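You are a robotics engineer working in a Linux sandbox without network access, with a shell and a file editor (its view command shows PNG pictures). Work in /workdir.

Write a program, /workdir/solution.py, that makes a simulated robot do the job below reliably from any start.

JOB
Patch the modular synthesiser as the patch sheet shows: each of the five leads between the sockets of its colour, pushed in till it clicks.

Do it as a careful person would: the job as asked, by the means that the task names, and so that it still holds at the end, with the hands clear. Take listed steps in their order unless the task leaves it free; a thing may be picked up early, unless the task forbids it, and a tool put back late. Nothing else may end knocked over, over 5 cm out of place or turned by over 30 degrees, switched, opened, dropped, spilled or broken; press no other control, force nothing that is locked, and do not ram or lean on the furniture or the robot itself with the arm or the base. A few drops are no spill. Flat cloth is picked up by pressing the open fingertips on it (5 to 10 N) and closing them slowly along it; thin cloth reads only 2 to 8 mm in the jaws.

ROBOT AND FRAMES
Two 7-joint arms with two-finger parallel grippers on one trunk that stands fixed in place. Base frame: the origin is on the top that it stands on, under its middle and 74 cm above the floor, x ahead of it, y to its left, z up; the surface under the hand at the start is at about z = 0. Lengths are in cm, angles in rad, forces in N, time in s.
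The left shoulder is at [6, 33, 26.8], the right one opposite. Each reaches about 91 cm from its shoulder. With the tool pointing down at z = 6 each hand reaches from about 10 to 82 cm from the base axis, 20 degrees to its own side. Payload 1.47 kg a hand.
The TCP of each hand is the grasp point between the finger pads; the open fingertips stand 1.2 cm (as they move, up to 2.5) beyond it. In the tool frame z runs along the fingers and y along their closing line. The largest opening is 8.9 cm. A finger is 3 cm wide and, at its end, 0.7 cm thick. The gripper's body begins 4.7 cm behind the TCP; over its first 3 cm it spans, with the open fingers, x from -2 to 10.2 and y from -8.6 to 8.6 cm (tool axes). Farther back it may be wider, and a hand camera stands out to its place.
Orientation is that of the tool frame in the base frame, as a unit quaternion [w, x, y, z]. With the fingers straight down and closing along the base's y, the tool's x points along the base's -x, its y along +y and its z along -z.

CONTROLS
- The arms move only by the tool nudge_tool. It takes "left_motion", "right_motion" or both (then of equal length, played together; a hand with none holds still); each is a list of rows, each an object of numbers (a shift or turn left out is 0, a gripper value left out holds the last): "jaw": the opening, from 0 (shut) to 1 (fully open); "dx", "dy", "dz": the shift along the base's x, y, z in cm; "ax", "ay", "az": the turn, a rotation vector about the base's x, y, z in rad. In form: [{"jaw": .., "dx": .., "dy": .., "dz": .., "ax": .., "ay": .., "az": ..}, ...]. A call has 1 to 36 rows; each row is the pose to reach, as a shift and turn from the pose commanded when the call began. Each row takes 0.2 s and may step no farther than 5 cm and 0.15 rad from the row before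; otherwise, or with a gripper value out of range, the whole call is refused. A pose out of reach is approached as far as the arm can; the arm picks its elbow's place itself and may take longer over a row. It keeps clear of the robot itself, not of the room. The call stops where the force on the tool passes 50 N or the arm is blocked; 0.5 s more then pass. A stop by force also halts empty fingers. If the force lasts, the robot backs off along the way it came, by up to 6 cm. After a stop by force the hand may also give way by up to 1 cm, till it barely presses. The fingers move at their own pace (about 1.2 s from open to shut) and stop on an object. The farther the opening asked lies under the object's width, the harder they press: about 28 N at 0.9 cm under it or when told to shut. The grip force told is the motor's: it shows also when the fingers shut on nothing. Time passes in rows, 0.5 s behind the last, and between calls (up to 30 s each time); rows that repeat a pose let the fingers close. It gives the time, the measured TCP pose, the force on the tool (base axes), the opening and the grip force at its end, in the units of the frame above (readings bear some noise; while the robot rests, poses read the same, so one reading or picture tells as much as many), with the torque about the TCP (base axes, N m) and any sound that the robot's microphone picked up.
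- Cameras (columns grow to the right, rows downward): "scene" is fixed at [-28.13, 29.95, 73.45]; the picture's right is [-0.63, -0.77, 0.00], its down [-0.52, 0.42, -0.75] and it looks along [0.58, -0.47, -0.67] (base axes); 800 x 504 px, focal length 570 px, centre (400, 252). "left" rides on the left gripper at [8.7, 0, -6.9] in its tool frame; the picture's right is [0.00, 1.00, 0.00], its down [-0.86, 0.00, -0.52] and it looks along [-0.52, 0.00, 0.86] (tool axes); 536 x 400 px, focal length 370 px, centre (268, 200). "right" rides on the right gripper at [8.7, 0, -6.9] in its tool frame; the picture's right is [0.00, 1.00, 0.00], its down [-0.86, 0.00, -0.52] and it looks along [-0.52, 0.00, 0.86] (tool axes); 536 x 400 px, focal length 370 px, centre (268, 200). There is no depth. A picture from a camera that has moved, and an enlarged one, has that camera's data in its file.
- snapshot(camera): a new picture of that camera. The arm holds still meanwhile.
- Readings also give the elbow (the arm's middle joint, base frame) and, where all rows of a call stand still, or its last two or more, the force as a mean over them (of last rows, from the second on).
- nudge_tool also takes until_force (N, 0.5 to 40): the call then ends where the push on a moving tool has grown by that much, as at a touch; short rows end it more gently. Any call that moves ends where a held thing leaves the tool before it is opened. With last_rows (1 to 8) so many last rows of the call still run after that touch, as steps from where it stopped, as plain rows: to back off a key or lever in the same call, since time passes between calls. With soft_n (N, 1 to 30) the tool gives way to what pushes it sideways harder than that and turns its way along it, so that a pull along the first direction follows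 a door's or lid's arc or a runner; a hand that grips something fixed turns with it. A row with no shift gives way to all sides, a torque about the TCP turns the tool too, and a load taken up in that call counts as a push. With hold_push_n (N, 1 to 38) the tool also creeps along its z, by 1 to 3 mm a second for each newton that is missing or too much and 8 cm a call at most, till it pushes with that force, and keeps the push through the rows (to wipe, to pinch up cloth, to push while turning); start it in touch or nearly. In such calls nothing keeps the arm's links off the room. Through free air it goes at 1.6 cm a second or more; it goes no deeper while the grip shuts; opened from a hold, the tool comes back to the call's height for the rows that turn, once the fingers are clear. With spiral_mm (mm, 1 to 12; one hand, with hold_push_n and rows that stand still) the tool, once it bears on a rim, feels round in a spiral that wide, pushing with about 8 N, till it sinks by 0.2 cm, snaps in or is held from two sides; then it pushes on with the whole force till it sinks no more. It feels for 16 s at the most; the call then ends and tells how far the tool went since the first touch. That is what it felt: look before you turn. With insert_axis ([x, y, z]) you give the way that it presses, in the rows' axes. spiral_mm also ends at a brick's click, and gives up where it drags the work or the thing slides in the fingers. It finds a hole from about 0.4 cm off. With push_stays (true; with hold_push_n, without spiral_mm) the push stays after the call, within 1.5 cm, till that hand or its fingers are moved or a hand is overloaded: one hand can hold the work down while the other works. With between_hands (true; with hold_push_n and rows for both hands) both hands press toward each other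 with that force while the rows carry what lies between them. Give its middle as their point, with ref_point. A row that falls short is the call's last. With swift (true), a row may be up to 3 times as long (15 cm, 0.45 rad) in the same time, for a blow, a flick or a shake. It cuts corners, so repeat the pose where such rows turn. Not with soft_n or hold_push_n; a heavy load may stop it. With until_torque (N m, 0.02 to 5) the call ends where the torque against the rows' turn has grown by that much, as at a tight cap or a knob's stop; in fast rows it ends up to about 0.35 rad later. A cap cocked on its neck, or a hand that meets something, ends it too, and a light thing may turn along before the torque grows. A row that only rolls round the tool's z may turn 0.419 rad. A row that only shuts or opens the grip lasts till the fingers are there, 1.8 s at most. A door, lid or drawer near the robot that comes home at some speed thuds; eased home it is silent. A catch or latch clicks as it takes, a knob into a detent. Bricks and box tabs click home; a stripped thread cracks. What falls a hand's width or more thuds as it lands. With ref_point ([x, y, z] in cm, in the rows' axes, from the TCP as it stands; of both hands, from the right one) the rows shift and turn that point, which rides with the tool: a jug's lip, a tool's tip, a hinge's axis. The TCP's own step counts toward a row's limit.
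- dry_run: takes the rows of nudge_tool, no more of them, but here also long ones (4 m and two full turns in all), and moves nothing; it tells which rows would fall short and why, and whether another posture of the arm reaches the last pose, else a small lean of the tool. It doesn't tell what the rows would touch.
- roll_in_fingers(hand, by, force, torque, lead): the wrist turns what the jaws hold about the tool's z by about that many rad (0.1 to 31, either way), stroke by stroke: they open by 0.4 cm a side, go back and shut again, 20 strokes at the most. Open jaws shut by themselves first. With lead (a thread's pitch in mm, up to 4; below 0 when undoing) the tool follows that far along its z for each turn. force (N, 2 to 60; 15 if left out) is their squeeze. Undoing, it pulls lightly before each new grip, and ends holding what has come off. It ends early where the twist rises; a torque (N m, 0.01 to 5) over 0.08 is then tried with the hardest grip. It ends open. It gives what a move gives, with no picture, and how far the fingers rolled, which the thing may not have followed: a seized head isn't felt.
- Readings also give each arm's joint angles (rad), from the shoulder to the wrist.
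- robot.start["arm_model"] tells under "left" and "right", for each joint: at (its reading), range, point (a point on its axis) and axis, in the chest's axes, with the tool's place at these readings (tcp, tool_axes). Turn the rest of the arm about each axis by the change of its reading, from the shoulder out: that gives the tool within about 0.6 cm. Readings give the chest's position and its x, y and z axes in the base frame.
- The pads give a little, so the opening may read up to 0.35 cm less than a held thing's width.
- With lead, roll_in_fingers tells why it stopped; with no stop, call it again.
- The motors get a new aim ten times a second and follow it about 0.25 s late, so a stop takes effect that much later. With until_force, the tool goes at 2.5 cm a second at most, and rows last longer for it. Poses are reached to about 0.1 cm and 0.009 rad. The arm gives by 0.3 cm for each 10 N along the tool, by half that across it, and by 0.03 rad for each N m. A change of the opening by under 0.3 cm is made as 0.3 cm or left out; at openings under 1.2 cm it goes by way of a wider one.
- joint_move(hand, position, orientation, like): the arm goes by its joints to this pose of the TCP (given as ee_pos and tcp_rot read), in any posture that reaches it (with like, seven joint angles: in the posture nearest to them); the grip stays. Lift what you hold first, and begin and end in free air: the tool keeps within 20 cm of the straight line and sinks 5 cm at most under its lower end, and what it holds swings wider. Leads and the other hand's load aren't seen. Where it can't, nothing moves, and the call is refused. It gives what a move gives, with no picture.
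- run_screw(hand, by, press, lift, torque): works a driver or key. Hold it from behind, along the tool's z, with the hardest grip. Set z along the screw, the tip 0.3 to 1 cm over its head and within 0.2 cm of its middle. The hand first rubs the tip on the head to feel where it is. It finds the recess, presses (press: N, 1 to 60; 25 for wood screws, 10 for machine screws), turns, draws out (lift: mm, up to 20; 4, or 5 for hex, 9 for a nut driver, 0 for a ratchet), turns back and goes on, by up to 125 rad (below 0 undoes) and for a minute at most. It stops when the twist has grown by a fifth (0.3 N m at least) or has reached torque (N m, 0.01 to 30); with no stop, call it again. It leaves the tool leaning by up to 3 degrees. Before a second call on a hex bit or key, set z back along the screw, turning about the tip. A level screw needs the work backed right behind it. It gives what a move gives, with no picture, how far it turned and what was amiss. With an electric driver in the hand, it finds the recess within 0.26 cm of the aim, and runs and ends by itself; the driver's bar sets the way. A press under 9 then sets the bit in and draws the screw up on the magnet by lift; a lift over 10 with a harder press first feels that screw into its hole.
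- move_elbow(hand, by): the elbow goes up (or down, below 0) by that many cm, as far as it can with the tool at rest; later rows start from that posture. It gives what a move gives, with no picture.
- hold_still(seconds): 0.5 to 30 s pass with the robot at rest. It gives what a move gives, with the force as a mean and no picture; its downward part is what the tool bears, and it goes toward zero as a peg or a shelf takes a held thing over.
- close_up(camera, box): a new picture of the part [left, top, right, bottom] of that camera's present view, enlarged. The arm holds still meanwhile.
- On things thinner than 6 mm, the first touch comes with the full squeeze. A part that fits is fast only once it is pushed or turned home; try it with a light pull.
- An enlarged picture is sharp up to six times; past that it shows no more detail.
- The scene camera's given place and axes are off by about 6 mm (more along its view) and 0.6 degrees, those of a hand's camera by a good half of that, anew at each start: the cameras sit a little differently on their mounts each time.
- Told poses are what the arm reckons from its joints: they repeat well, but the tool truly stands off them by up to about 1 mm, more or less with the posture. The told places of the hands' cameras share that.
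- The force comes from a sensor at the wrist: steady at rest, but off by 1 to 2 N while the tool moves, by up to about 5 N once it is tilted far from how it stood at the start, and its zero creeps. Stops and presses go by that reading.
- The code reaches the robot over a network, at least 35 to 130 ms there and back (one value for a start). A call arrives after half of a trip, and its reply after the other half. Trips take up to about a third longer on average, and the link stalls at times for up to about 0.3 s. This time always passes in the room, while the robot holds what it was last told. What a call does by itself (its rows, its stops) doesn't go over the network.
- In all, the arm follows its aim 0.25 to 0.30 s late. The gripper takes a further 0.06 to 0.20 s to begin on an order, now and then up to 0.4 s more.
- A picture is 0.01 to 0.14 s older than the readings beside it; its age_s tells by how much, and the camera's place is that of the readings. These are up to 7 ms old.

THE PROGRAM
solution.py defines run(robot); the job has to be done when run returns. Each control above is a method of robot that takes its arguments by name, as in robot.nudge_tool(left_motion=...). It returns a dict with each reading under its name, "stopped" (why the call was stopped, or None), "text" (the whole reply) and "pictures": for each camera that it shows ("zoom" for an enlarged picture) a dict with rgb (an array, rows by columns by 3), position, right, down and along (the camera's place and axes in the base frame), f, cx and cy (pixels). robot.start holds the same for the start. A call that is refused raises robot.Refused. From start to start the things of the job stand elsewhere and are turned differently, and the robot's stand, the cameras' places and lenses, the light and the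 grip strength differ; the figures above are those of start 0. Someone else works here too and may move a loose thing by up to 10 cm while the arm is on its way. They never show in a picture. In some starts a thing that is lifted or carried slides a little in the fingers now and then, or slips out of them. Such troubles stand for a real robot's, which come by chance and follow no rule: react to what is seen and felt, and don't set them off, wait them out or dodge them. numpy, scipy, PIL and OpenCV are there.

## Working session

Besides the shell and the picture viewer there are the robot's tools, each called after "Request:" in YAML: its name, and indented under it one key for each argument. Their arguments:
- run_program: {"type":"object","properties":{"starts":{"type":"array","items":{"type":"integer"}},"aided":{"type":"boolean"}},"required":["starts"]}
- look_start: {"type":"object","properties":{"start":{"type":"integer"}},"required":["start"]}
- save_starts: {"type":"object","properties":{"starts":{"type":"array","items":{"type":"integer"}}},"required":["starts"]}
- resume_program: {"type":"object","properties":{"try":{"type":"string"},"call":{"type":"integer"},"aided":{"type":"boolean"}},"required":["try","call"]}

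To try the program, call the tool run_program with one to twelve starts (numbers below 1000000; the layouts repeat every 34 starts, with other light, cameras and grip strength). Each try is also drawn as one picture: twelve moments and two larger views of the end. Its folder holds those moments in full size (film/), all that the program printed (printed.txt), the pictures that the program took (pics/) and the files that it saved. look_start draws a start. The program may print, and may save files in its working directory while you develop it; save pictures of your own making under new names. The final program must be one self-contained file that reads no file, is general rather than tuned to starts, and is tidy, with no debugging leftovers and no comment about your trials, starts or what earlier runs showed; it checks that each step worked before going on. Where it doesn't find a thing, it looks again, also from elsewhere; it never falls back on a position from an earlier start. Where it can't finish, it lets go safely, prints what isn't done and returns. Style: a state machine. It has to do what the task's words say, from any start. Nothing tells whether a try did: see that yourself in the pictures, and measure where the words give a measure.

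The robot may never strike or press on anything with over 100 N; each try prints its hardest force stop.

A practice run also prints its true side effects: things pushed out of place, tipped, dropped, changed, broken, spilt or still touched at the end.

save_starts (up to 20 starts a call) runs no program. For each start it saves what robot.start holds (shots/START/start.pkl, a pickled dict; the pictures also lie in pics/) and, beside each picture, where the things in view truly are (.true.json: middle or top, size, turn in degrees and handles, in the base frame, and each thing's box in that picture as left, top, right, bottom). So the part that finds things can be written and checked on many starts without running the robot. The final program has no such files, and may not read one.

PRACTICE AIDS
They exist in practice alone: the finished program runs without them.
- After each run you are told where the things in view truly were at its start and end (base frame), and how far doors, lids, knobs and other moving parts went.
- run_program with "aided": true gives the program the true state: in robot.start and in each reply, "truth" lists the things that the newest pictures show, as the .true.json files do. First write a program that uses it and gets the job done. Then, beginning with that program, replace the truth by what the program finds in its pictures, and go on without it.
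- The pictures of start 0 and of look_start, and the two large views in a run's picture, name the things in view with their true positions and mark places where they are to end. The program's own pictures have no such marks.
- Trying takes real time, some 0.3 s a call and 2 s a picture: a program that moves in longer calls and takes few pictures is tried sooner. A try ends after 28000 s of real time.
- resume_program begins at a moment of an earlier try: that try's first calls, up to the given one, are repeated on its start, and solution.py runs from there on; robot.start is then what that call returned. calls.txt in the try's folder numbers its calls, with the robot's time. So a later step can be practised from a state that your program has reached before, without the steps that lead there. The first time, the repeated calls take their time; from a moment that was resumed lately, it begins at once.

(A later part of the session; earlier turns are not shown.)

```bash
cd /workdir && cat src/a_geom.py src/b_motion.py
```

```text
"""Patch the modular synthesiser as its patch sheet shows.

A plug lies flat but has to go in upright, so both hands work on each lead.
The holder picks one plug up by its pin and lifts it till the other one hangs
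free.  The inserter takes the hanging plug and pushes it home, then takes the
held plug over and pushes that one home too.

Lengths are in cm, forces in N and angles in degrees (joint angles in rad).
A pose is [x, y, z, azimuth of the hand's camera, tilt, roll].
"""
import copy
import enum
import itertools

import cv2
import numpy as np
from scipy import ndimage
from scipy.optimize import least_squares
from scipy.spatial.transform import Rotation

HANDS = ("left", "right")
OTHER = {"left": "right", "right": "left"}
SIDE = {"left": 1, "right": -1}
COLOURS = ("red", "yellow", "green", "blue", "white")
UP = np.array([0.0, 0.0, 1.0])

# The gripper.
OPENING = 8.89
FINGER_REACH = 2.54
FINGER_HALF = 1.5

# A plug, measured along its axis from the front face of its barrel.
PIN_LENGTH, PIN_RADIUS = 1.4, 0.175
BARREL_LENGTH, BARREL_RADIUS = 2.2, 0.625
GUARD_LENGTH, CORD_RADIUS = 1.0, 0.2

# The synthesiser, in its own frame (x to the rear, y to the left).
CASE_HALF = np.array([8.2, 16.0])
PANEL_Z, KNOB_Z = 4.8, 6.4
SOCKETS = np.array([(x, 12.5 - 5 * c) for x in (0.48, -4.42) for c in range(6)])
KNOBS = np.array([(4.4, 12.5 - 5 * c) for c in range(6)])


class Trouble(Exception):
    """A step did not work out."""


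# ----------------------------------------------------------------- geometry

def unit(v):
    return np.asarray(v, float) / np.linalg.norm(v)


def heading(azimuth):
    a = np.radians(azimuth)
    return np.array([np.cos(a), np.sin(a), 0.0])


def azimuth_of(v):
    return np.degrees(np.arctan2(v[1], v[0]))


def wrap(angle):
    return (angle + 180.0) % 360.0 - 180.0


def turn(rotvec):
    return cv2.Rodrigues(np.asarray(rotvec, float))[0]


def rotvec_of(matrix):
    return cv2.Rodrigues(np.ascontiguousarray(matrix))[0].ravel()


def axes_of(pose):
    """The tool's axes.  At no tilt it points down; tilt > 0 lowers the camera."""
    azimuth, tilt, roll = np.radians(pose[3:])
    return (turn([0, 0, azimuth - np.pi]) @ turn([0, -tilt, 0]) @ turn([roll, 0, 0])
            * [-1, 1, -1])


def angles_of(axes, near=0.0):
    yaw, pitch, roll = Rotation.from_matrix(axes * [-1, 1, -1]).as_euler("ZYX", degrees=True)
    return np.array([near + wrap(yaw + 180 - near), -pitch, roll])


def pose_at(point, azimuth, tilt=0.0, roll=0.0, ref=(0, 0, 0)):
    """The pose that puts the tool's point `ref` at `point`."""
    pose = np.r_[point, azimuth, tilt, roll].astype(float)
    pose[:3] -= axes_of(pose) @ ref
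    return pose


def shifted(pose, shift):
    return pose + np.r_[shift, 0, 0, 0]


def to_base(pose, local):
    return pose[:3] + np.asarray(local) @ axes_of(pose).T


def to_tool(pose, point):
    return (np.asarray(point) - pose[:3]) @ axes_of(pose)


class Frame:
    """The place and turn of a thing that stands on the table."""

    def __init__(self, x, y, yaw):
        self.origin, self.yaw = np.array([x, y, 0.0]), yaw
        self.axes = turn([0, 0, np.radians(yaw)])

    def to_base(self, xy, z=0.0):
        return self.origin + np.asarray(xy) @ self.axes[:, :2].T + z * UP

    def to_local(self, points):
        return (np.asarray(points) - self.origin) @ self.axes


# --------------------------------------------------------------- kinematics

# Balls that cover an arm when it stands straight up: the number of joints
# that carry the ball, its place from the shoulder, and its radius.
ARM_BALLS = np.array([
    (0, 0, 0, -24, 5.2), (0, 0, 0, -19, 5.0), (0, 0, 0, -14, 5.0), (0, 0, 0, -9, 5.2),
    (1, 0, -2, -2, 6.2), (2, 0, 6.5, 0, 5.8), (2, 0, 6, 7, 5.8), (2, 0, 2, 11, 6.0),
    (2, 0, 0, 17, 5.5), (3, 1, 0, 23, 6.0),
    (3, 5.2, 4, 29.3, 5.5), (3, 5.2, -4, 29.3, 5.5), (4, 1, 0, 35, 6.5), (4, -2.5, 0, 42, 5.2),
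    (5, -2.5, 0, 49, 4.8), (5, -2.5, 0, 56, 5.8),
    (5, -2.5, 2.5, 63.6, 4.8), (5, -2.5, -2.5, 63.6, 4.8),
    (6, -10.1, 0, 64, 5.0), (6, -10.1, 0, 69.5, 4.6)])
# Balls that cover the hand: place in the tool frame, radius, share of the opening.
HAND_BALLS = np.array([
    (0, 0, -14, 4.3, 0), (0, 0, -10, 4.0, 0), (0, 2.6, -7, 2.4, 0), (0, -2.6, -7, 2.4, 0),
    (6.2, 0, -10.2, 1.4, 0), (9.0, 0, -7.3, 2.3, 0),
    (0, 3.4, -4, 1.6, 0.36), (0, -3.4, -4, 1.6, -0.36),
    (0, 0.9, -1.2, 1.6, 0.5), (0, -0.9, -1.2, 1.6, -0.5),
    (0.8, 0.3, 1.6, 0.75, 0.5), (0.8, -0.3, 1.6, 0.75, -0.5),
    (-0.8, 0.3, 1.6, 0.75, 0.5), (-0.8, -0.3, 1.6, 0.75, -0.5)])
RADII = np.r_[ARM_BALLS[:, 4], HAND_BALLS[:, 3]]
TRUNK = slice(0, 10)
MOVING = slice(10, None)
FOREHAND = slice(len(ARM_BALLS) - 4, None)
FINGERS = slice(len(RADII) - 6, None)


class Chain:
    """The kinematics of one arm, solved the way its controller does."""

    def __init__(self, model, chest):
        self.low, self.high = np.array(model["range"]).T
        self.low[3] = 0.55  # the elbow stays bent
        self._set(np.array(model["point"]) + chest, np.array(model["axis"]),
                  np.array(model["tcp"]) + chest, np.array(model["tool_axes"]).T)
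        tcp, axes, points, joint_axes, _, _ = self.forward(-np.array(model["at"]))
        self._set(points, joint_axes, tcp, axes)
        self.shoulder = points[0]

    def _set(self, points, joint_axes, tcp, axes):
        self.points, self.tcp, self.axes = points, tcp, axes
        self.joint_axes = joint_axes / np.linalg.norm(joint_axes, axis=1)[:, None]
        self.cross = np.array([np.cross(np.eye(3), a) for a in self.joint_axes])
        self.cross2 = self.cross @ self.cross

    def forward(self, q):
        steps = (np.eye(3) + np.sin(q)[:, None, None] * self.cross
                 + (1 - np.cos(q))[:, None, None] * self.cross2)
        turns, shifts = np.empty((8, 3, 3)), np.zeros((8, 3))
        turns[0] = np.eye(3)
        points = np.empty((7, 3))
        for i in range(7):
            points[i] = turns[i] @ self.points[i] + shifts[i]
            turns[i + 1] = turns[i] @ steps[i]
            shifts[i + 1] = points[i] - turns[i + 1] @ self.points[i]
        joint_axes = np.einsum("nij,nj->ni", turns[:7], self.joint_axes)
        return (turns[7] @ self.tcp + shifts[7], turns[7] @ self.axes,
                points, joint_axes, turns, shifts)

    def solve(self, pose, q, free=np.ones(7), rounds=25):
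        """The joint angles near q that reach the pose, or None.  Limits are not heeded."""
        goal = axes_of(pose)
        for _ in range(rounds):
            tcp, axes, points, a, _, _ = self.forward(q)
            error = np.r_[(pose[:3] - tcp) / 30, rotvec_of(goal @ axes.T)]
            if np.abs(error).max() < 2e-3:
                return q
            lever = (tcp - points) / 30
            jacobian = free * np.vstack([(a[:, [1, 2, 0]] * lever[:, [2, 0, 1]]
                                          - a[:, [2, 0, 1]] * lever[:, [1, 2, 0]]).T, a.T])
            step = jacobian.T @ np.linalg.solve(jacobian @ jacobian.T + 1e-4 * np.eye(6), error)
            q = q + step * min(1, 0.5 / np.abs(step).max())
        return None

    def posture(self, pose, swivel):
        """The posture for a pose with the elbow up and the third joint at `swivel`, or None."""
        wrist = to_base(pose, (0, 0, -22)) - self.shoulder
        stretch = np.clip(np.linalg.norm(wrist) / 66, 0.15, 0.95)
        bend = np.pi - 2 * np.arcsin(stretch)
        lean = np.arctan2(np.hypot(*wrist[:2]), wrist[2]) - bend / 2
        outward = np.arctan2(wrist[1], wrist[0]) * self.joint_axes[0, 2]
        q = np.array([outward - swivel, lean, swivel, bend, 0, np.pi - lean - bend, 0])
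        _, axes, _, joint_axes, _, _ = self.forward(q)
        along, x, goal = joint_axes[6], axes[:, 0], axes_of(pose)[:, 0]
        q[6] = np.arctan2(np.cross(x, goal) @ along, x @ goal)
        q = self.solve(pose, q, np.arange(7) != 2)
        if q is None:
            return None
        q[::2] = (q[::2] + np.pi) % (2 * np.pi) - np.pi
        return q if self.slack(q) > 0.1 else None

    def slack(self, q):
        """How far the nearest joint is from its limit."""
        return min((q - self.low).min(), (self.high - q).min())

    def balls(self, q, opening):
        tcp, axes, _, _, turns, shifts = self.forward(q)
        link = ARM_BALLS[:, 0].astype(int)
        arm = np.einsum("nij,nj->ni", turns[link], ARM_BALLS[:, 1:4] + self.shoulder) + shifts[link]
        hand = HAND_BALLS[:, :3] + np.outer(HAND_BALLS[:, 4], [0, opening, 0])
        return np.vstack([arm, tcp + hand @ axes.T])


# ------------------------------------------------------------------- motion

SHEET_HALF, SHEET_DEPTH, SHEET_HEIGHT = 21.0, 10.6, 29.5
SHEET_LEAN = np.radians(15.0)
MAST = np.array([(0, 0, 2, 4.6), (0, 0, 6, 4.0)]
                + [(x, 0, 9.3, 3.0) for x in (5.2, 2, -2, -7)]
                + [(-0.27 * h, 0, 10 + h, 3.0) for h in range(4, 56, 5)]
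                + [(-12, 0, 74, 9.0)])


def box_distance(points, low, high):
    beyond = np.maximum(np.asarray(low) - points, points - np.asarray(high))
    return np.linalg.norm(np.maximum(beyond, 0), axis=-1) + np.minimum(beyond.max(-1), 0)


def ball_distance(a, a_radii, b, b_radii):
    return (np.linalg.norm(a[:, None] - b[None], axis=-1) - a_radii[:, None] - b_radii).min()


class Room:
    """What the arms have to keep clear of."""

    def __init__(self):
        self.synth = None
        self.sheet = None
        self.cord_height = 0.0
        self.cord = np.zeros((0, 3))

    def hides(self, eye, point):
        """Whether something that stands on the table is in the way of a look at a point."""
        points = point + np.linspace(0, 1, 60)[:, None] ** 2 * (eye - point)
        shoulders = np.array([(6, 33), (6, -33), (0, 0)])
        radii = np.where(points[:, 2:] < 3, [7.6, 7.6, 5.2], [5.5, 5.5, 3.5])
        hidden = (np.linalg.norm(points[:, None, :2] - shoulders, axis=-1) < radii).any(1)
        hidden &= points[:, 2] < 25
        hidden |= box_distance(self.synth.to_local(points), np.r_[-CASE_HALF, 0], np.r_[CASE_HALF, 5.1]) < 0
        if self.sheet is not None:
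            hidden |= self.sheet_distance(points) <= 0
        return hidden.any()

    def sheet_distance(self, points):
        """The distance from the sheet and from the wall behind it."""
        if self.sheet is None:
            return np.minimum(box_distance(points, (35, -45, 0), (60, 35, 30)), 44 - points[:, 0])
        x, y, z = self.sheet.to_local(points).T
        face = z * np.sin(SHEET_LEAN) - x * np.cos(SHEET_LEAN)
        outside = np.maximum(np.c_[face, np.abs(y) - SHEET_HALF, z - SHEET_HEIGHT], 0)
        return np.minimum(np.linalg.norm(outside, axis=1), SHEET_DEPTH + 0.5 - x)

    def clearance(self, balls, working):
        """The least gap of one arm.  A working hand may come near its work."""
        points, radii = balls[MOVING], RADII[MOVING]
        gap = ball_distance(points, radii, MAST[:, :3], MAST[:, 3])
        gap = min(gap, (self.sheet_distance(points) - radii).min())
        if len(self.cord) and not working:
            gap = min(gap, ball_distance(points, radii, self.cord, 1.0))
        low = points[:, 2] - radii - (0.0 if working else 6.0)
        gap = min(gap, low[:-6].min() if working else low.min())
        if self.synth is not None:
            local = self.synth.to_local(points)
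            top = PANEL_Z - 0.4 if working else max(KNOB_Z, self.cord_height)
            case = box_distance(local, np.r_[-CASE_HALF, 0], np.r_[CASE_HALF, top])
            knobs = box_distance(local, (3.6, -13.4, 0), (5.2, 13.4, KNOB_Z))
            gap = min(gap, (np.minimum(case, knobs) - radii).min())
        return gap


class Arms:
    """Both arms: readings, checked straight moves and routes through free air."""

    def __init__(self, robot, room):
        self.robot, self.room = robot, room
        chest = np.array(robot.start["chest position"])
        self.chain = {h: Chain(robot.start["arm_model"][h], chest) for h in HANDS}
        self.pose = {h: np.array([0, 0, 0, 180.0, 0, 0]) for h in HANDS}
        self.q, self.width, self.force = {}, {}, {}
        self.random = np.random.default_rng(0)
        self._read(robot.start)
        self.home = {h: self.chain[h].posture(np.array([25, 50 * SIDE[h], 40, 45 * SIDE[h], 0, 0]), 0)
                     for h in HANDS}

    def _read(self, reply):
        for hand in HANDS:
            w, x, y, z = reply[hand + "_tcp_rot"]
            axes = Rotation.from_quat([x, y, z, w]).as_matrix()
            self.pose[hand] = np.r_[reply[hand + "_ee_pos"], angles_of(axes, self.pose[hand][3])]
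            self.q[hand] = np.array(reply[hand + "_joint angles"], float)
            self.width[hand] = reply[hand + "_grip_width"]
            self.force[hand] = np.array(reply[hand + "_wrist_force"], float)

    def call(self, control, **arguments):
        try:
            reply = getattr(self.robot, control)(**arguments)
        except self.robot.Refused as refusal:
            raise Trouble(f"{control} was refused: {refusal}")
        if "left_ee_pos" in reply:
            self._read(reply)
        return reply

    # Foreseeing moves.

    def gap(self, q, working=False, openings=None, moving=HANDS):
        """The least gap of the moving arms to the room, themselves and the other arm."""
        openings = {**self.width, **(openings or {})}
        balls = {h: self.chain[h].balls(q[h], openings[h]) for h in q}
        gaps = []
        for hand, b in balls.items():
            if hand in moving:
                gaps.append(self.room.clearance(b, working))
                gaps.append(ball_distance(b[FOREHAND], RADII[FOREHAND], b[TRUNK], RADII[TRUNK]) - 1.2)
        if len(balls) == 2:
            keep = slice(0, -8) if working else slice(None)
            left, right = balls["left"], balls["right"]
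            gaps.append(ball_distance(left[keep], RADII[keep], right, RADII))
            gaps.append(ball_distance(left, RADII, right[keep], RADII[keep]))
        return min(gaps)

    def trace(self, steps, q, openings=None, margin=0.1):
        """The joint angles after straight moves near the work, or None where they would not do."""
        q = dict(q)
        for goals in steps:
            starts = {h: self.pose_of(h, q[h], goals[h][3]) for h in goals}
            least = min(margin, self.gap(q, True, openings, goals) - 0.1)
            slack = {h: min(0.03, self.chain[h].slack(q[h]) - 0.01) for h in goals}
            count = max(row_count(starts[h], goals[h], 4.0, 10.0) for h in goals)
            for i in range(1, count + 1):
                for hand in goals:
                    before = q[hand]
                    q[hand] = self.chain[hand].solve(starts[hand] + (goals[hand] - starts[hand]) * i / count, before)
                    if q[hand] is None or self.chain[hand].slack(q[hand]) < slack[hand] \
                            or np.abs(q[hand] - before).max() > 0.7:
                        return None
                if self.gap(q, True, openings, goals) < least:
                    return None
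        return q

    def pose_of(self, hand, q, near):
        tcp, axes = self.chain[hand].forward(q)[:2]
        return np.r_[tcp, angles_of(axes, near)]

    def can_follow(self, hand, poses):
        """Whether a hand can go straight through some poses from where it is."""
        return self.trace([{hand: pose} for pose in poses], self.q) is not None

    def stances(self, hand, pose, others, then=(), jaw=None):
        """Postures for a pose from which the moves `then` are possible too, with those they end in."""
        openings = {hand: jaw or self.width[hand]}
        for swivel in (0, 0.7, -0.7):
            q = {**others, hand: self.chain[hand].posture(pose, swivel)}
            if q[hand] is not None and self.gap(q, True, openings, [hand]) > 1.0:
                last = self.trace([{hand: p} for p in then], q, openings, 0.25)
                if last:
                    yield q[hand], last[hand]

    def swings(self, hand, start, goal, margin, floor):
        """Whether one arm can go from one posture straight to another through free air."""
        count = int(np.ceil((np.abs(goal - start) * (16, 16, 12, 12, 7, 7, 3)).max())) + 1
        shares = np.arange(1, count + 1) / count
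        for share in np.r_[shares[2::3], shares[::3], shares[1::3]]:
            q = start + (goal - start) * share
            if self.chain[hand].forward(q)[0][2] < floor or self.gap({**self.q, hand: q}, moving=[hand]) < margin:
                return False
        return True

    def route(self, hand, goal, floor=0.0):
        """Postures that lead an arm to a posture with its tool above `floor`, or None."""
        start = self.q[hand]
        margin = min([1.5] + [self.gap({**self.q, hand: q}, moving=[hand]) - 0.4 for q in (start, goal)])
        if self.swings(hand, start, goal, margin, floor):
            return [goal]
        trees = [[start]], [[goal]]
        for attempt in range(90):
            share = self.random.uniform(-0.1, 1.1, 7) if attempt > 1 else np.full(7, attempt)
            via = start + (goal - start) * share
            via[1:6] = (-0.8, 0, 2.0, 0, 1.85) + self.random.normal(0, min(0.3, 0.03 * attempt), 5)
            if attempt % 3 == 2:
                via[0] += self.random.normal(0, 0.6)
            if self.chain[hand].slack(via) < 0.1 or self.gap({**self.q, hand: via}, moving=[hand]) < 1.5:
                continue
            ways = []
            for tree in trees:
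                near = sorted(tree, key=lambda way: np.abs(way[-1] - via)[:6].sum() + len(way))[:3]
                ways.append(next((w + [via] for w in near if self.swings(hand, w[-1], via, margin, floor)), None))
                if ways[-1]:
                    tree.append(ways[-1])
            if all(ways):
                return ways[0][1:] + ways[1][-2::-1]
        return None

    # Moving.

    def travel(self, hand, goal, then=(), jaw=None, floor=0.0):
        """Bring a hand through free air to a pose from which the moves `then` are possible.

        Tells whether there was a way.
        """
        return any(self.swing(hand, q, floor) for q, _ in self.stances(hand, goal, self.q, then, jaw))

    def swing(self, hand, goal, floor=0.0):
        """Bring an arm through free air to a posture.  Tells whether there was a way."""
        for via in self.route(hand, goal, floor) or ():
            start = self.q[hand]
            count = int(np.ceil(np.abs(via - start)[:6].max() / 1.0))
            for i in range(1, count + 1):
                q = start + (via - start) * i / count
                tcp, axes = self.chain[hand].forward(q)[:2]
                x, y, z, w = Rotation.from_matrix(axes).as_quat()
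                reply = self.call("joint_move", hand=hand, position=tcp.tolist(),
                                  orientation=[w, x, y, z], like=q.tolist())
                if reply["stopped"]:
                    raise Trouble(reply["stopped"])
            if via is goal:
                return True
        return False

    def move(self, goals, jaw=None, step=4.0, rest=0, **options):
        """Move in a straight line.  Tells whether a touch that was felt for ended it."""
        goals = {h: np.r_[g[:3], self.pose[h][3] + wrap(g[3] - self.pose[h][3]), g[4:]]
                 for h, g in goals.items()}
        starts = {h: self.pose[h].copy() for h in goals}
        count = max(row_count(starts[h], goals[h], step, 7.5) for h in goals)
        shares = list(np.arange(1, count + 1) / count) + [1.0] * rest
        for first in range(0, len(shares), 36):
            part = shares[first:first + 36]
            motion = {h + "_motion": self.rows(h, [starts[h] + (goals[h] - starts[h]) * s
                                                   for s in part], jaw) for h in goals}
            reply = self.call("nudge_tool", **motion, **options)
            if reply["stopped"]:
                if "until_force" in options and "left the tool" not in reply["stopped"]:
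                    return True
                raise Trouble(reply["stopped"])
        for hand, goal in goals.items():
            if np.linalg.norm(self.pose[hand][:3] - goal[:3]) > 0.7 \
                    or np.abs(wrap(self.pose[hand][3:] - goal[3:])).max() > 4:
                raise Trouble(f"the {hand} hand fell short")
        return False

    def rows(self, hand, poses, jaw=None):
        here = self.pose[hand]
        back = axes_of(here).T
        rows = []
        for pose in poses:
            values = np.r_[pose[:3] - here[:3], rotvec_of(axes_of(pose) @ back)]
            rows.append(dict(zip(("dx", "dy", "dz", "ax", "ay", "az"), map(float, values))))
            if jaw is not None:
                rows[-1]["jaw"] = float(jaw / OPENING)
        return rows

    def grip(self, hand, opening):
        """Set the fingers and tell how far apart they came to rest."""
        self.call("nudge_tool", **{hand + "_motion": [{"jaw": float(opening / OPENING)}] * 3})
        return self.width[hand]

    def go_home(self, hand):
        if np.abs(self.q[hand] - self.home[hand]).max() > 0.12 and not self.swing(hand, self.home[hand]):
            raise Trouble(f"the {hand} hand has no way back")


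def row_count(start, goal, step, angle):
    change = goal - start
    spin = np.hypot(change[3], change[4]) + abs(change[5])
    return max(1, int(np.ceil(max(np.linalg.norm(change[:3]) / step, spin / angle))))
```

```bash
cd /workdir && cat src/c_view.py src/f_plug.py src/g_eyes.py
```

```text
# ----------------------------------------------------------------- pictures

CAMERA_IN_TOOL = np.array([8.7, 0.0, -6.9])
CAMERA_PITCH = 31.0


def camera_pose(target, distance, azimuth, tilt):
    """The pose in which a hand's camera looks at a point from that far."""
    pitch = np.radians(CAMERA_PITCH)
    ahead = CAMERA_IN_TOOL + distance * np.array([-np.sin(pitch), 0, np.cos(pitch)])
    return pose_at(target, azimuth, tilt, ref=ahead)


class View:
    """A picture with its camera.  `mount` corrects the camera's told place and axes."""

    def __init__(self, picture, camera, mount=np.zeros(6), cast=None):
        self.rgb = np.asarray(picture["rgb"], np.float32)
        self.camera = camera
        self.cast = colour_cast([self]) if cast is None else cast
        self.f = float(picture["f"])
        self.centre = np.array([picture["cx"], picture["cy"]], float) - 0.5
        self.told_place = np.array(picture["position"], float)
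        self.told_axes = np.array([picture[k] for k in ("right", "down", "along")], float).T
        self.correct(mount)

    def correct(self, mount):
        self.place = self.told_place + self.told_axes @ mount[:3]
        self.axes = self.told_axes @ turn(mount[3:])

    def in_tool(self, pose):
        """The same picture, with its camera given in the frame of the hand at a pose."""
        view = copy.copy(self)
        view.place, view.axes = to_tool(pose, self.place), axes_of(pose).T @ self.axes
        return view

    def project(self, points):
        local = (np.asarray(points) - self.place) @ self.axes
        return self.centre + self.f * local[..., :2] / np.maximum(local[..., 2:], 1e-3)

    def ray(self, pixels):
        flat = (np.asarray(pixels, float) - self.centre) / self.f
        return np.concatenate([flat, np.ones_like(flat[..., :1])], -1) @ self.axes.T

    def on_level(self, pixels, z):
        ray = self.ray(pixels)
        return self.place + ray * (z - self.place[2]) / ray[..., 2:]

    def scale(self, point):
        """Pixels for each cm at that point."""
        return self.f / ((np.asarray(point) - self.place) @ self.axes[:, 2])

    def shows(self, points, border=0):
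        pixels = self.project(points)
        return ((pixels >= border) & (pixels <= np.array(self.rgb.shape[1::-1]) - 1 - border)).all(-1)

    def sample(self, points, image=None):
        return sample(self.rgb if image is None else image, self.project(points))


def sample(image, pixels):
    """The picture's values at any array of pixel places."""
    pixels = np.asarray(pixels, np.float32)
    flat = pixels.reshape(-1, 2)
    padded = np.concatenate([flat, np.zeros((-len(flat) % 512, 2), np.float32)]).reshape(-1, 512, 2)
    values = cv2.remap(image, padded, None, cv2.INTER_LINEAR, borderMode=cv2.BORDER_REPLICATE)
    return values.reshape(-1, *image.shape[2:])[:len(flat)].reshape(pixels.shape[:-1] + image.shape[2:])


# ------------------------------------------------------------ finding plugs

# Hue and strength of each lead's colour, in the plane of log colours across grey.
CHROMA = np.array([[1, -1, 0], [1, 1, -2]]).T / np.sqrt([2, 6])
TINTS = {"red": (33, 0.7), "yellow": (82, 0.8), "green": (168, 0.42), "blue": (-116, 0.6)}


class Plug:
    """The middle of a plug barrel's front face, and the way its pin points."""

    def __init__(self, front, axis, score=0.0):
        self.front, self.axis, self.score = np.asarray(front, float), unit(axis), score
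        self.neighbours = set()

    def along(self, distance):
        return self.front + distance * self.axis

    def in_tool(self, pose):
        return Plug(to_tool(pose, self.front), self.axis @ axes_of(pose), self.score)

    def in_base(self, pose):
        return Plug(to_base(pose, self.front), axes_of(pose) @ self.axis, self.score)


def colour_cast(views):
    """The gains of a camera's channels, from pictures of mostly grey things."""
    pixels = np.concatenate([v.rgb[::4, ::4].reshape(-1, 3) for v in views])
    pixels = pixels[pixels.min(1) > 40]
    return np.median(pixels / pixels.mean(1, keepdims=True), 0).astype(np.float32)


def ink_of(view, colour, scale):
    """How well each pixel matches a lead's colour, from 0 to 1."""
    logs = np.log(cv2.GaussianBlur(view.rgb / view.cast, (0, 0), max(0.5, 0.015 * scale)) + 12)
    a, b = np.moveaxis(logs @ CHROMA, -1, 0)
    strength = np.hypot(a, b)
    if colour == "white":
        light = logs.mean(-1)
        small = cv2.resize(light, None, fx=2.5 / scale, fy=2.5 / scale, interpolation=cv2.INTER_AREA)
        ground = cv2.resize(ndimage.median_filter(small, 13, mode="reflect"), light.shape[::-1])
        ink = np.clip((light - ground) / 0.4, 0, 1) * np.clip((0.26 - strength) / 0.12, 0, 1)
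    else:
        hue, full = TINTS[colour]
        off = np.abs(wrap(np.degrees(np.arctan2(b, a)) - hue))
        ink = np.minimum(strength / full, 1) * np.clip((30 - off) / 14, 0, 1)
    return ink.astype(np.float32)


def outline():
    """Points of a plug's outline: part, place along the axis, radius, angle round the axis."""
    points = []
    for side, angle in enumerate((0.0, np.pi)):
        points += [(side, -t, BARREL_RADIUS, angle) for t in np.linspace(0.15, 2.05, 8)]
        points += [(2 + side, -BARREL_LENGTH - t, 0.37 - 0.15 * t, angle) for t in (0.45, 0.6, 0.75, 0.9)]
        points += [(4 + side, t, PIN_RADIUS, angle) for t in (0.6, 0.8, 1.0, 1.2)]
    points += [(6, 0.0, BARREL_RADIUS, a) for a in np.radians([35, 47, 59, 68, 112, 121, 133, 145])]
    points += [(7, -BARREL_LENGTH, BARREL_RADIUS, -a) for a in np.radians([25, 35, 45, 135, 145, 155])]
    points += [(8, PIN_LENGTH, PIN_RADIUS, a) for a in np.radians([65, 90, 115])]
    return np.array(points).T


OUTLINE = outline()
PARTS = np.array([(OUTLINE[0] == k) / (OUTLINE[0] == k).sum() for k in range(9)]).T
INK_WEIGHTS = np.array([1.0, 1.0, 0.6, 0.6, 0.0, 0.0, 1.2, 0.8, 0.0]) / 5.2
EDGE_WEIGHTS = np.array([1.0, 1.0, 0.5, 0.5, 0.8, 0.8, 1.0, 0.5, 0.6]) / 6.7


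def outline_pixels(view, fronts, axes):
    """The outline's pixels and outward directions for many plugs at once."""
    _, along, radius, angle = OUTLINE
    sight = fronts - BARREL_LENGTH / 2 * axes - view.place
    sight /= np.linalg.norm(sight, axis=1, keepdims=True)
    side = np.cross(axes, sight)
    side /= np.linalg.norm(side, axis=1, keepdims=True)
    ahead = np.cross(sight, side)
    bulge = np.cross(axes, side)
    flat = (bulge * ahead).sum(1, keepdims=True)
    bulge *= np.sign(flat)
    cos, sin = np.cos(angle)[:, None], np.sin(angle)[:, None]
    points = (fronts[:, None] + along[:, None] * axes[:, None]
              + radius[:, None] * (cos * side[:, None] + sin * bulge[:, None]))
    normals = (np.abs(flat) + 1e-3)[:, None] * cos * side[:, None] + sin * ahead[:, None]
    pixels = view.project(points)
    outward = view.project(points + 1e-3 * normals) - pixels
    return pixels, outward / np.linalg.norm(outward, axis=-1, keepdims=True)


class Likeness:
    """Scores how well plugs of one colour fit a picture, at several degrees of blur."""

    BLURS = (0.16, 0.07, 0.03)

    def __init__(self, view, colour, near, ink=1.0):
        self.view, self.ink = view, ink
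        scale = view.scale(near)
        layers = np.dstack([ink_of(view, colour, scale), np.log(view.rgb.mean(-1) + 12)])
        self.sigmas = [max(0.5, blur * scale) for blur in self.BLURS]
        self.layers = [cv2.GaussianBlur(layers, (0, 0), s) for s in self.sigmas]

    def __call__(self, fronts, axes, level):
        pixels, outward = outline_pixels(self.view, fronts, axes)
        reach = outward * (self.sigmas[level] + 0.7)
        steps = sample(self.layers[level], pixels - reach) - sample(self.layers[level], pixels + reach)
        inks, edges = steps[..., 0] @ PARTS, np.abs(steps[..., 1] @ PARTS)
        ink = 0.7 * inks @ INK_WEIGHTS + 0.3 * inks[:, [0, 1, 6]].min(1)
        return self.ink * ink + 0.5 * (edges / (edges + 0.15)) @ EDGE_WEIGHTS


def fit_plug(likenesses, guess, spread, leans, draws=1500):
    """The plug that fits the pictures best near a guess.

    `spread` holds the doubt in its place as three vectors, `leans` that in its axis as two.
    """
    random = np.random.default_rng(0)
    middle = guess.along(-BARREL_LENGTH / 2)

    def plugs(values):
        axes = guess.axis + values[:, 3:] @ np.asarray(leans)
        axes /= np.linalg.norm(axes, axis=1, keepdims=True)
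        return middle + values[:, :3] @ np.asarray(spread) + BARREL_LENGTH / 2 * axes, axes

    def scores(values, level):
        fronts, axes = plugs(values)
        return np.mean([like(fronts, axes, level) for like in likenesses], 0) - 0.004 * (values ** 2).sum(1)

    values = random.normal(size=(draws, 5))
    best = values[scores(values, 0).argmax()]
    size = np.r_[np.minimum(1, 0.3 / np.linalg.norm(spread, axis=1)),
                 np.minimum(1, 0.15 / np.linalg.norm(leans, axis=1))]
    shape = np.diag(size)
    for level in (0, 0, 0, 1, 1, 1, 1, 2, 2, 2, 2):
        values = best + random.normal(size=(200, 5)) @ shape
        top = values[np.argsort(-scores(values, level))[:25]]
        shape = np.linalg.cholesky((top - best).T @ (top - best) / 25 + np.diag(0.04 * size) ** 2).T
        best = top.mean(0)
    fronts, axes = plugs(best[None])
    return Plug(fronts[0], axes[0], float(scores(best[None], 2)[0]))


def fit_lying(likenesses, guess, doubt=0.4, draws=600):
    """Fit a plug that lies about level."""
    across = np.cross(UP, guess.axis)
    return fit_plug(likenesses, guess, np.diag([doubt, doubt, 0.1]), [0.25 * across, 0.05 * UP], draws)


def search_lying(view, colour, level=0.0):
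    """The plugs of one colour that a picture shows lying on a level surface, best first."""
    z = level + BARREL_RADIUS
    near = view.on_level(view.centre, z)
    like = Likeness(view, colour, near)
    density = 5
    grid = level_grid((-6, 50), (near[1] - 36, near[1] + 36), z, density)
    ink = view.sample(grid, like.layers[2][..., 0]) * view.shows(grid, 4)
    r, _ = polar_grid(2.2, density)
    blobs = mean_under(ink, r < 0.55) - mean_under(ink, r > 1.5)
    peaks = np.argwhere((blobs == ndimage.maximum_filter(blobs, 11)) & (blobs > 0.25))
    axes = np.array([heading(a) for a in range(0, 360, 12) for _ in range(5)])
    slides = np.tile(np.linspace(-0.6, 0.6, 5), 30)[:, None] + BARREL_LENGTH / 2
    found = []
    for i, j in sorted(peaks, key=lambda p: -blobs[tuple(p)])[:10]:
        fronts = grid[i, j] + slides * axes
        scores = like(fronts, axes, 1)
        if scores.max() > 0.25:
            first = Plug(fronts[scores.argmax()], axes[scores.argmax()])
            plug = fit_lying([like], first, 0.2, 100)
            found.append(facing(like, plug))
    return sorted(found, key=lambda plug: -plug.score)


def facing(like, plug):
    """The plug or its reverse, whichever has the cord behind it."""
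    reverse = Plug(plug.along(-BARREL_LENGTH), -plug.axis)
    across = unit(np.cross(UP, plug.axis))

    def cord(option):
        lengths = np.linspace(0.3, 3.2, 12)[:, None, None]
        fan = option.along(-BARREL_LENGTH - lengths) + lengths * np.linspace(-0.3, 0.3, 9)[:, None] * across
        return like.view.sample(fan, like.layers[2][..., 0]).mean(0).max()

    return plug if cord(plug) >= cord(reverse) else fit_lying([like], reverse, 0.2, 100)


def tangles(view, plugs):
    """Which leads lie over which, as (upper, lower) pairs.  Also notes the leads beside each pin."""
    near = view.on_level(view.centre, 0.0)
    density = 8
    grid = level_grid((0, 48), (near[1] - 30, near[1] + 30), 0.35, density)
    inks = {colour: ink_of(view, colour, view.scale(near)) for colour in plugs}
    masks = {}
    for colour, found in plugs.items():
        marks, _ = ndimage.label((view.sample(grid, inks[colour]) > 0.4) & view.shows(grid), np.ones((3, 3)))
        close = np.zeros(marks.shape, bool)
        for plug in found:
            close |= np.linalg.norm(grid - plug.along(-8), axis=-1) < 9
        sizes = np.bincount(marks.ravel())
        masks[colour] = (close & (marks > 0) & (sizes[marks] > 12)).astype(np.uint8)
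        for plug in found:
            across = np.cross(UP, plug.axis)
            spots = np.array([plug.along(t) + s * across for t in np.arange(0.3, 3.4, 0.15)
                              for s in np.arange(-1.7, 1.8, 0.15) if abs(s) > 0.4 or t > 1.9])
            plug.neighbours = {other for other in plugs if (view.sample(spots, inks[other]) > 0.5).sum() > 8}
    disc = (polar_grid(1.0, density)[0] <= 1.0).astype(np.uint8)
    gaps = {c: cv2.morphologyEx(mask, cv2.MORPH_CLOSE, disc) > mask for c, mask in masks.items()}
    cover = {(a, b): int((gaps[b] & (masks[a] > 0)).sum()) for a, b in itertools.permutations(masks, 2)}
    return {(a, b) for (a, b), area in cover.items() if area > max(2, 1.5 * cover[b, a])}


# ------------------------------------------------------------------ looking

class Eyes:
    """Takes pictures with the hands' cameras and finds the things of the job in them."""

    def __init__(self, arms, room):
        self.arms, self.room = arms, room
        self.mounts = {h: np.zeros(6) for h in HANDS}
        self.casts = dict.fromkeys(HANDS)
        self.lenses = {h: View(arms.robot.start["pictures"][h], h).in_tool(arms.pose[h]) for h in HANDS}

    def look(self, hand, at=None, width=None):
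        """A picture from a hand; with `at`, enlarged to that width round that point."""
        if at is None:
            picture = self.arms.call("snapshot", camera=hand)["pictures"][hand]
        else:
            lens, point = self.lenses[hand], to_tool(self.arms.pose[hand], at)
            size = np.array(lens.rgb.shape[1::-1])
            half = size / 2 * min(1, width * lens.scale(point) / size[0])
            middle = np.clip(lens.project(point), half, size - half)
            box = np.r_[middle - half, middle + half].round().astype(int).tolist()
            picture = self.arms.call("close_up", camera=hand, box=box)["pictures"]["zoom"]
        return View(picture, hand, self.mounts[hand], self.casts[hand])

    def views_from(self, hand, poses):
        """Pictures from those of the poses that the hand can get to."""
        if self.arms.width[hand] < OPENING - 0.5:
            self.arms.grip(hand, OPENING)
        for pose in poses:
            if self.arms.travel(hand, pose):
                yield self.look(hand)

    def find_synth(self, hand):
        poses = [camera_pose([24, y, PANEL_Z], 50, 0, tilt)
                 for y, tilt in ((-7, -22), (-22, -22), (8, -22), (-7, -30))]
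        for view in self.views_from(hand, poses):
            if self.place_synth(view, 0.5):
                return view
        raise Trouble("the synthesiser is not to be seen")

    def place_synth(self, view, least_score):
        """Search a whole picture for the synthesiser.  Tells whether it was found."""
        frame, score = search_synth(view)
        if score < least_score:
            return False
        rings = spot_rings(view, frame)
        self.room.synth = fit_synth([(view, rings)], frame)[0] if len(rings) >= 3 else frame
        return True

    def follow_synth(self, view, taken):
        """Make sure that the synthesiser still stands where it did, and refine its place."""
        free = [i for i, socket in enumerate(self.room.synth.to_base(SOCKETS, PANEL_Z))
                if i not in taken and view.shows(socket, 20)]
        rings = {i: pixel for i, pixel in spot_rings(view, self.room.synth).items() if i in free}
        if len(rings) < max(2, 0.4 * len(free)):
            return False
        frame, _, agreeing = fit_synth([(view, rings)], self.room.synth)
        if agreeing < max(2, 0.4 * len(free)):
            return False
        if agreeing >= 4:
            self.room.synth = frame
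        return True

    def calibrate(self, hand):
        """Find how a camera sits on its mount, from the sockets seen from several sides."""
        side, middle = SIDE[hand], self.room.synth.to_base((-1, 0), PANEL_Z)
        poses = [camera_pose(middle, distance, azimuth, tilt) for azimuth, tilt, distance in (
            (-90 * side, -5, 20), (-45 * side, -31, 36), (0, -25, 24), (90 * side, 0, 24), (180 * side, 0, 30))]
        views = []
        for view in self.views_from(hand, poses):
            if not self.follow_synth(view, ()):
                raise Trouble("the synthesiser has moved")
            views.append(view)
        sightings = [(view, spot_rings(view, self.room.synth)) for view in views]
        frame, mounts, agreeing = fit_synth(sightings, self.room.synth, {hand: self.mounts[hand]})
        if len(views) < 2 or agreeing < 0.8 * sum(len(rings) for _, rings in sightings):
            raise Trouble(f"the {hand} camera could not be calibrated")
        self.room.synth, self.mounts[hand], self.casts[hand] = frame, mounts[hand], colour_cast(views)

    def read_patch(self, hand):
        """The two sockets of each colour, as the patch sheet shows them."""
        y = self.room.synth.origin[1]
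        poses = [camera_pose([42, y + aside, 16], distance, 180, tilt)
                 for aside, distance, tilt in ((0, 34, 28), (-9, 36, 24), (9, 36, 24), (0, 40, 15))]
        for view in self.views_from(hand, poses):
            reading = read_sheet(view)
            if reading:
                self.room.sheet, patch = reading
                return patch
        raise Trouble("the patch sheet could not be read")

    def table_views(self, hand):
        """Pictures of the table on one hand's side of the synthesiser."""
        side, y = SIDE[hand], self.room.synth.origin[1]
        return self.views_from(hand, [camera_pose([x, y + side * aside, 0], 42, azimuth * side, -25)
                                      for x, aside, azimuth in ((22, 25, 90), (22, 44, 90), (22, 33, 0),
                                                                (16, 20, 0), (30, 28, 45))])

    def lying_plugs(self, view, colour):
        least = 0.8 if colour == "white" else 0.66
        return [plug for plug in search_lying(view, colour)
                if plug.score > least and not self.room.hides(view.place, plug.along(-BARREL_LENGTH / 2))]

    def refine_lying(self, hand, colour, plug, earlier=()):
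        """A closer fit of a lying plug (None if it is not there), and what it rests on."""
        like = Likeness(self.look(hand, plug.along(-0.5), 12), colour, plug.front)
        fitted = fit_lying([like], plug)
        if fitted.score < 0.6:
            return None, like
        if earlier and np.linalg.norm(fitted.front - plug.front) < 0.4:
            fitted = fit_lying([like, *earlier], fitted, 0.15, 200)
        return fitted, like

    def plug_in_air(self, hand, colour, guess, poses, doubt, earlier=()):
        """Fit a plug to pictures from some poses.  Gives it and the pictures' likenesses."""
        likenesses = list(earlier)
        for pose in poses:
            self.arms.move({hand: pose}, rest=1)
            view = self.look(hand, guess.along(-1.2), 12 + 3 * doubt[0])
            likenesses.append(Likeness(view, colour, guess.front))
        across = unit(np.cross(guess.axis, axes_of(poses[0])[:, 0]))
        leans = 0.1 * np.array([across, np.cross(guess.axis, across)])
        plug = fit_plug(likenesses, guess, np.diag(doubt), leans, int(400 + 1200 * np.prod(doubt)))
        if plug.score < 0.45:
            raise Trouble(f"the {colour} plug is not to be seen")
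        return plug, likenesses

    def held_plug(self, hand, colour, held, earlier=()):
        """Where a plug sits in the fingers, with the picture and its likeness."""
        pose = self.arms.pose[hand]
        view = self.look(hand, to_base(pose, held.along(0.6)), 9.5)
        like = Likeness(view.in_tool(pose), colour, held.front, ink=float(colour != "white"))
        plug = fit_plug([like, *earlier], held, np.diag([0.15, 0.05, 0.15]),
                        [(0, 0.015, 0), 0.05 * np.cross(held.axis, (0, 1, 0))], 300)
        return plug, view, like

    def socket_place(self, view, index):
        """Where a socket is by a close picture, or else by the synthesiser's frame."""
        rings = spot_rings(view, self.room.synth, 0.6)
        if index in rings:
            return view.on_level(rings[index], PANEL_Z)
        return self.room.synth.to_base(SOCKETS[index], PANEL_Z)
```

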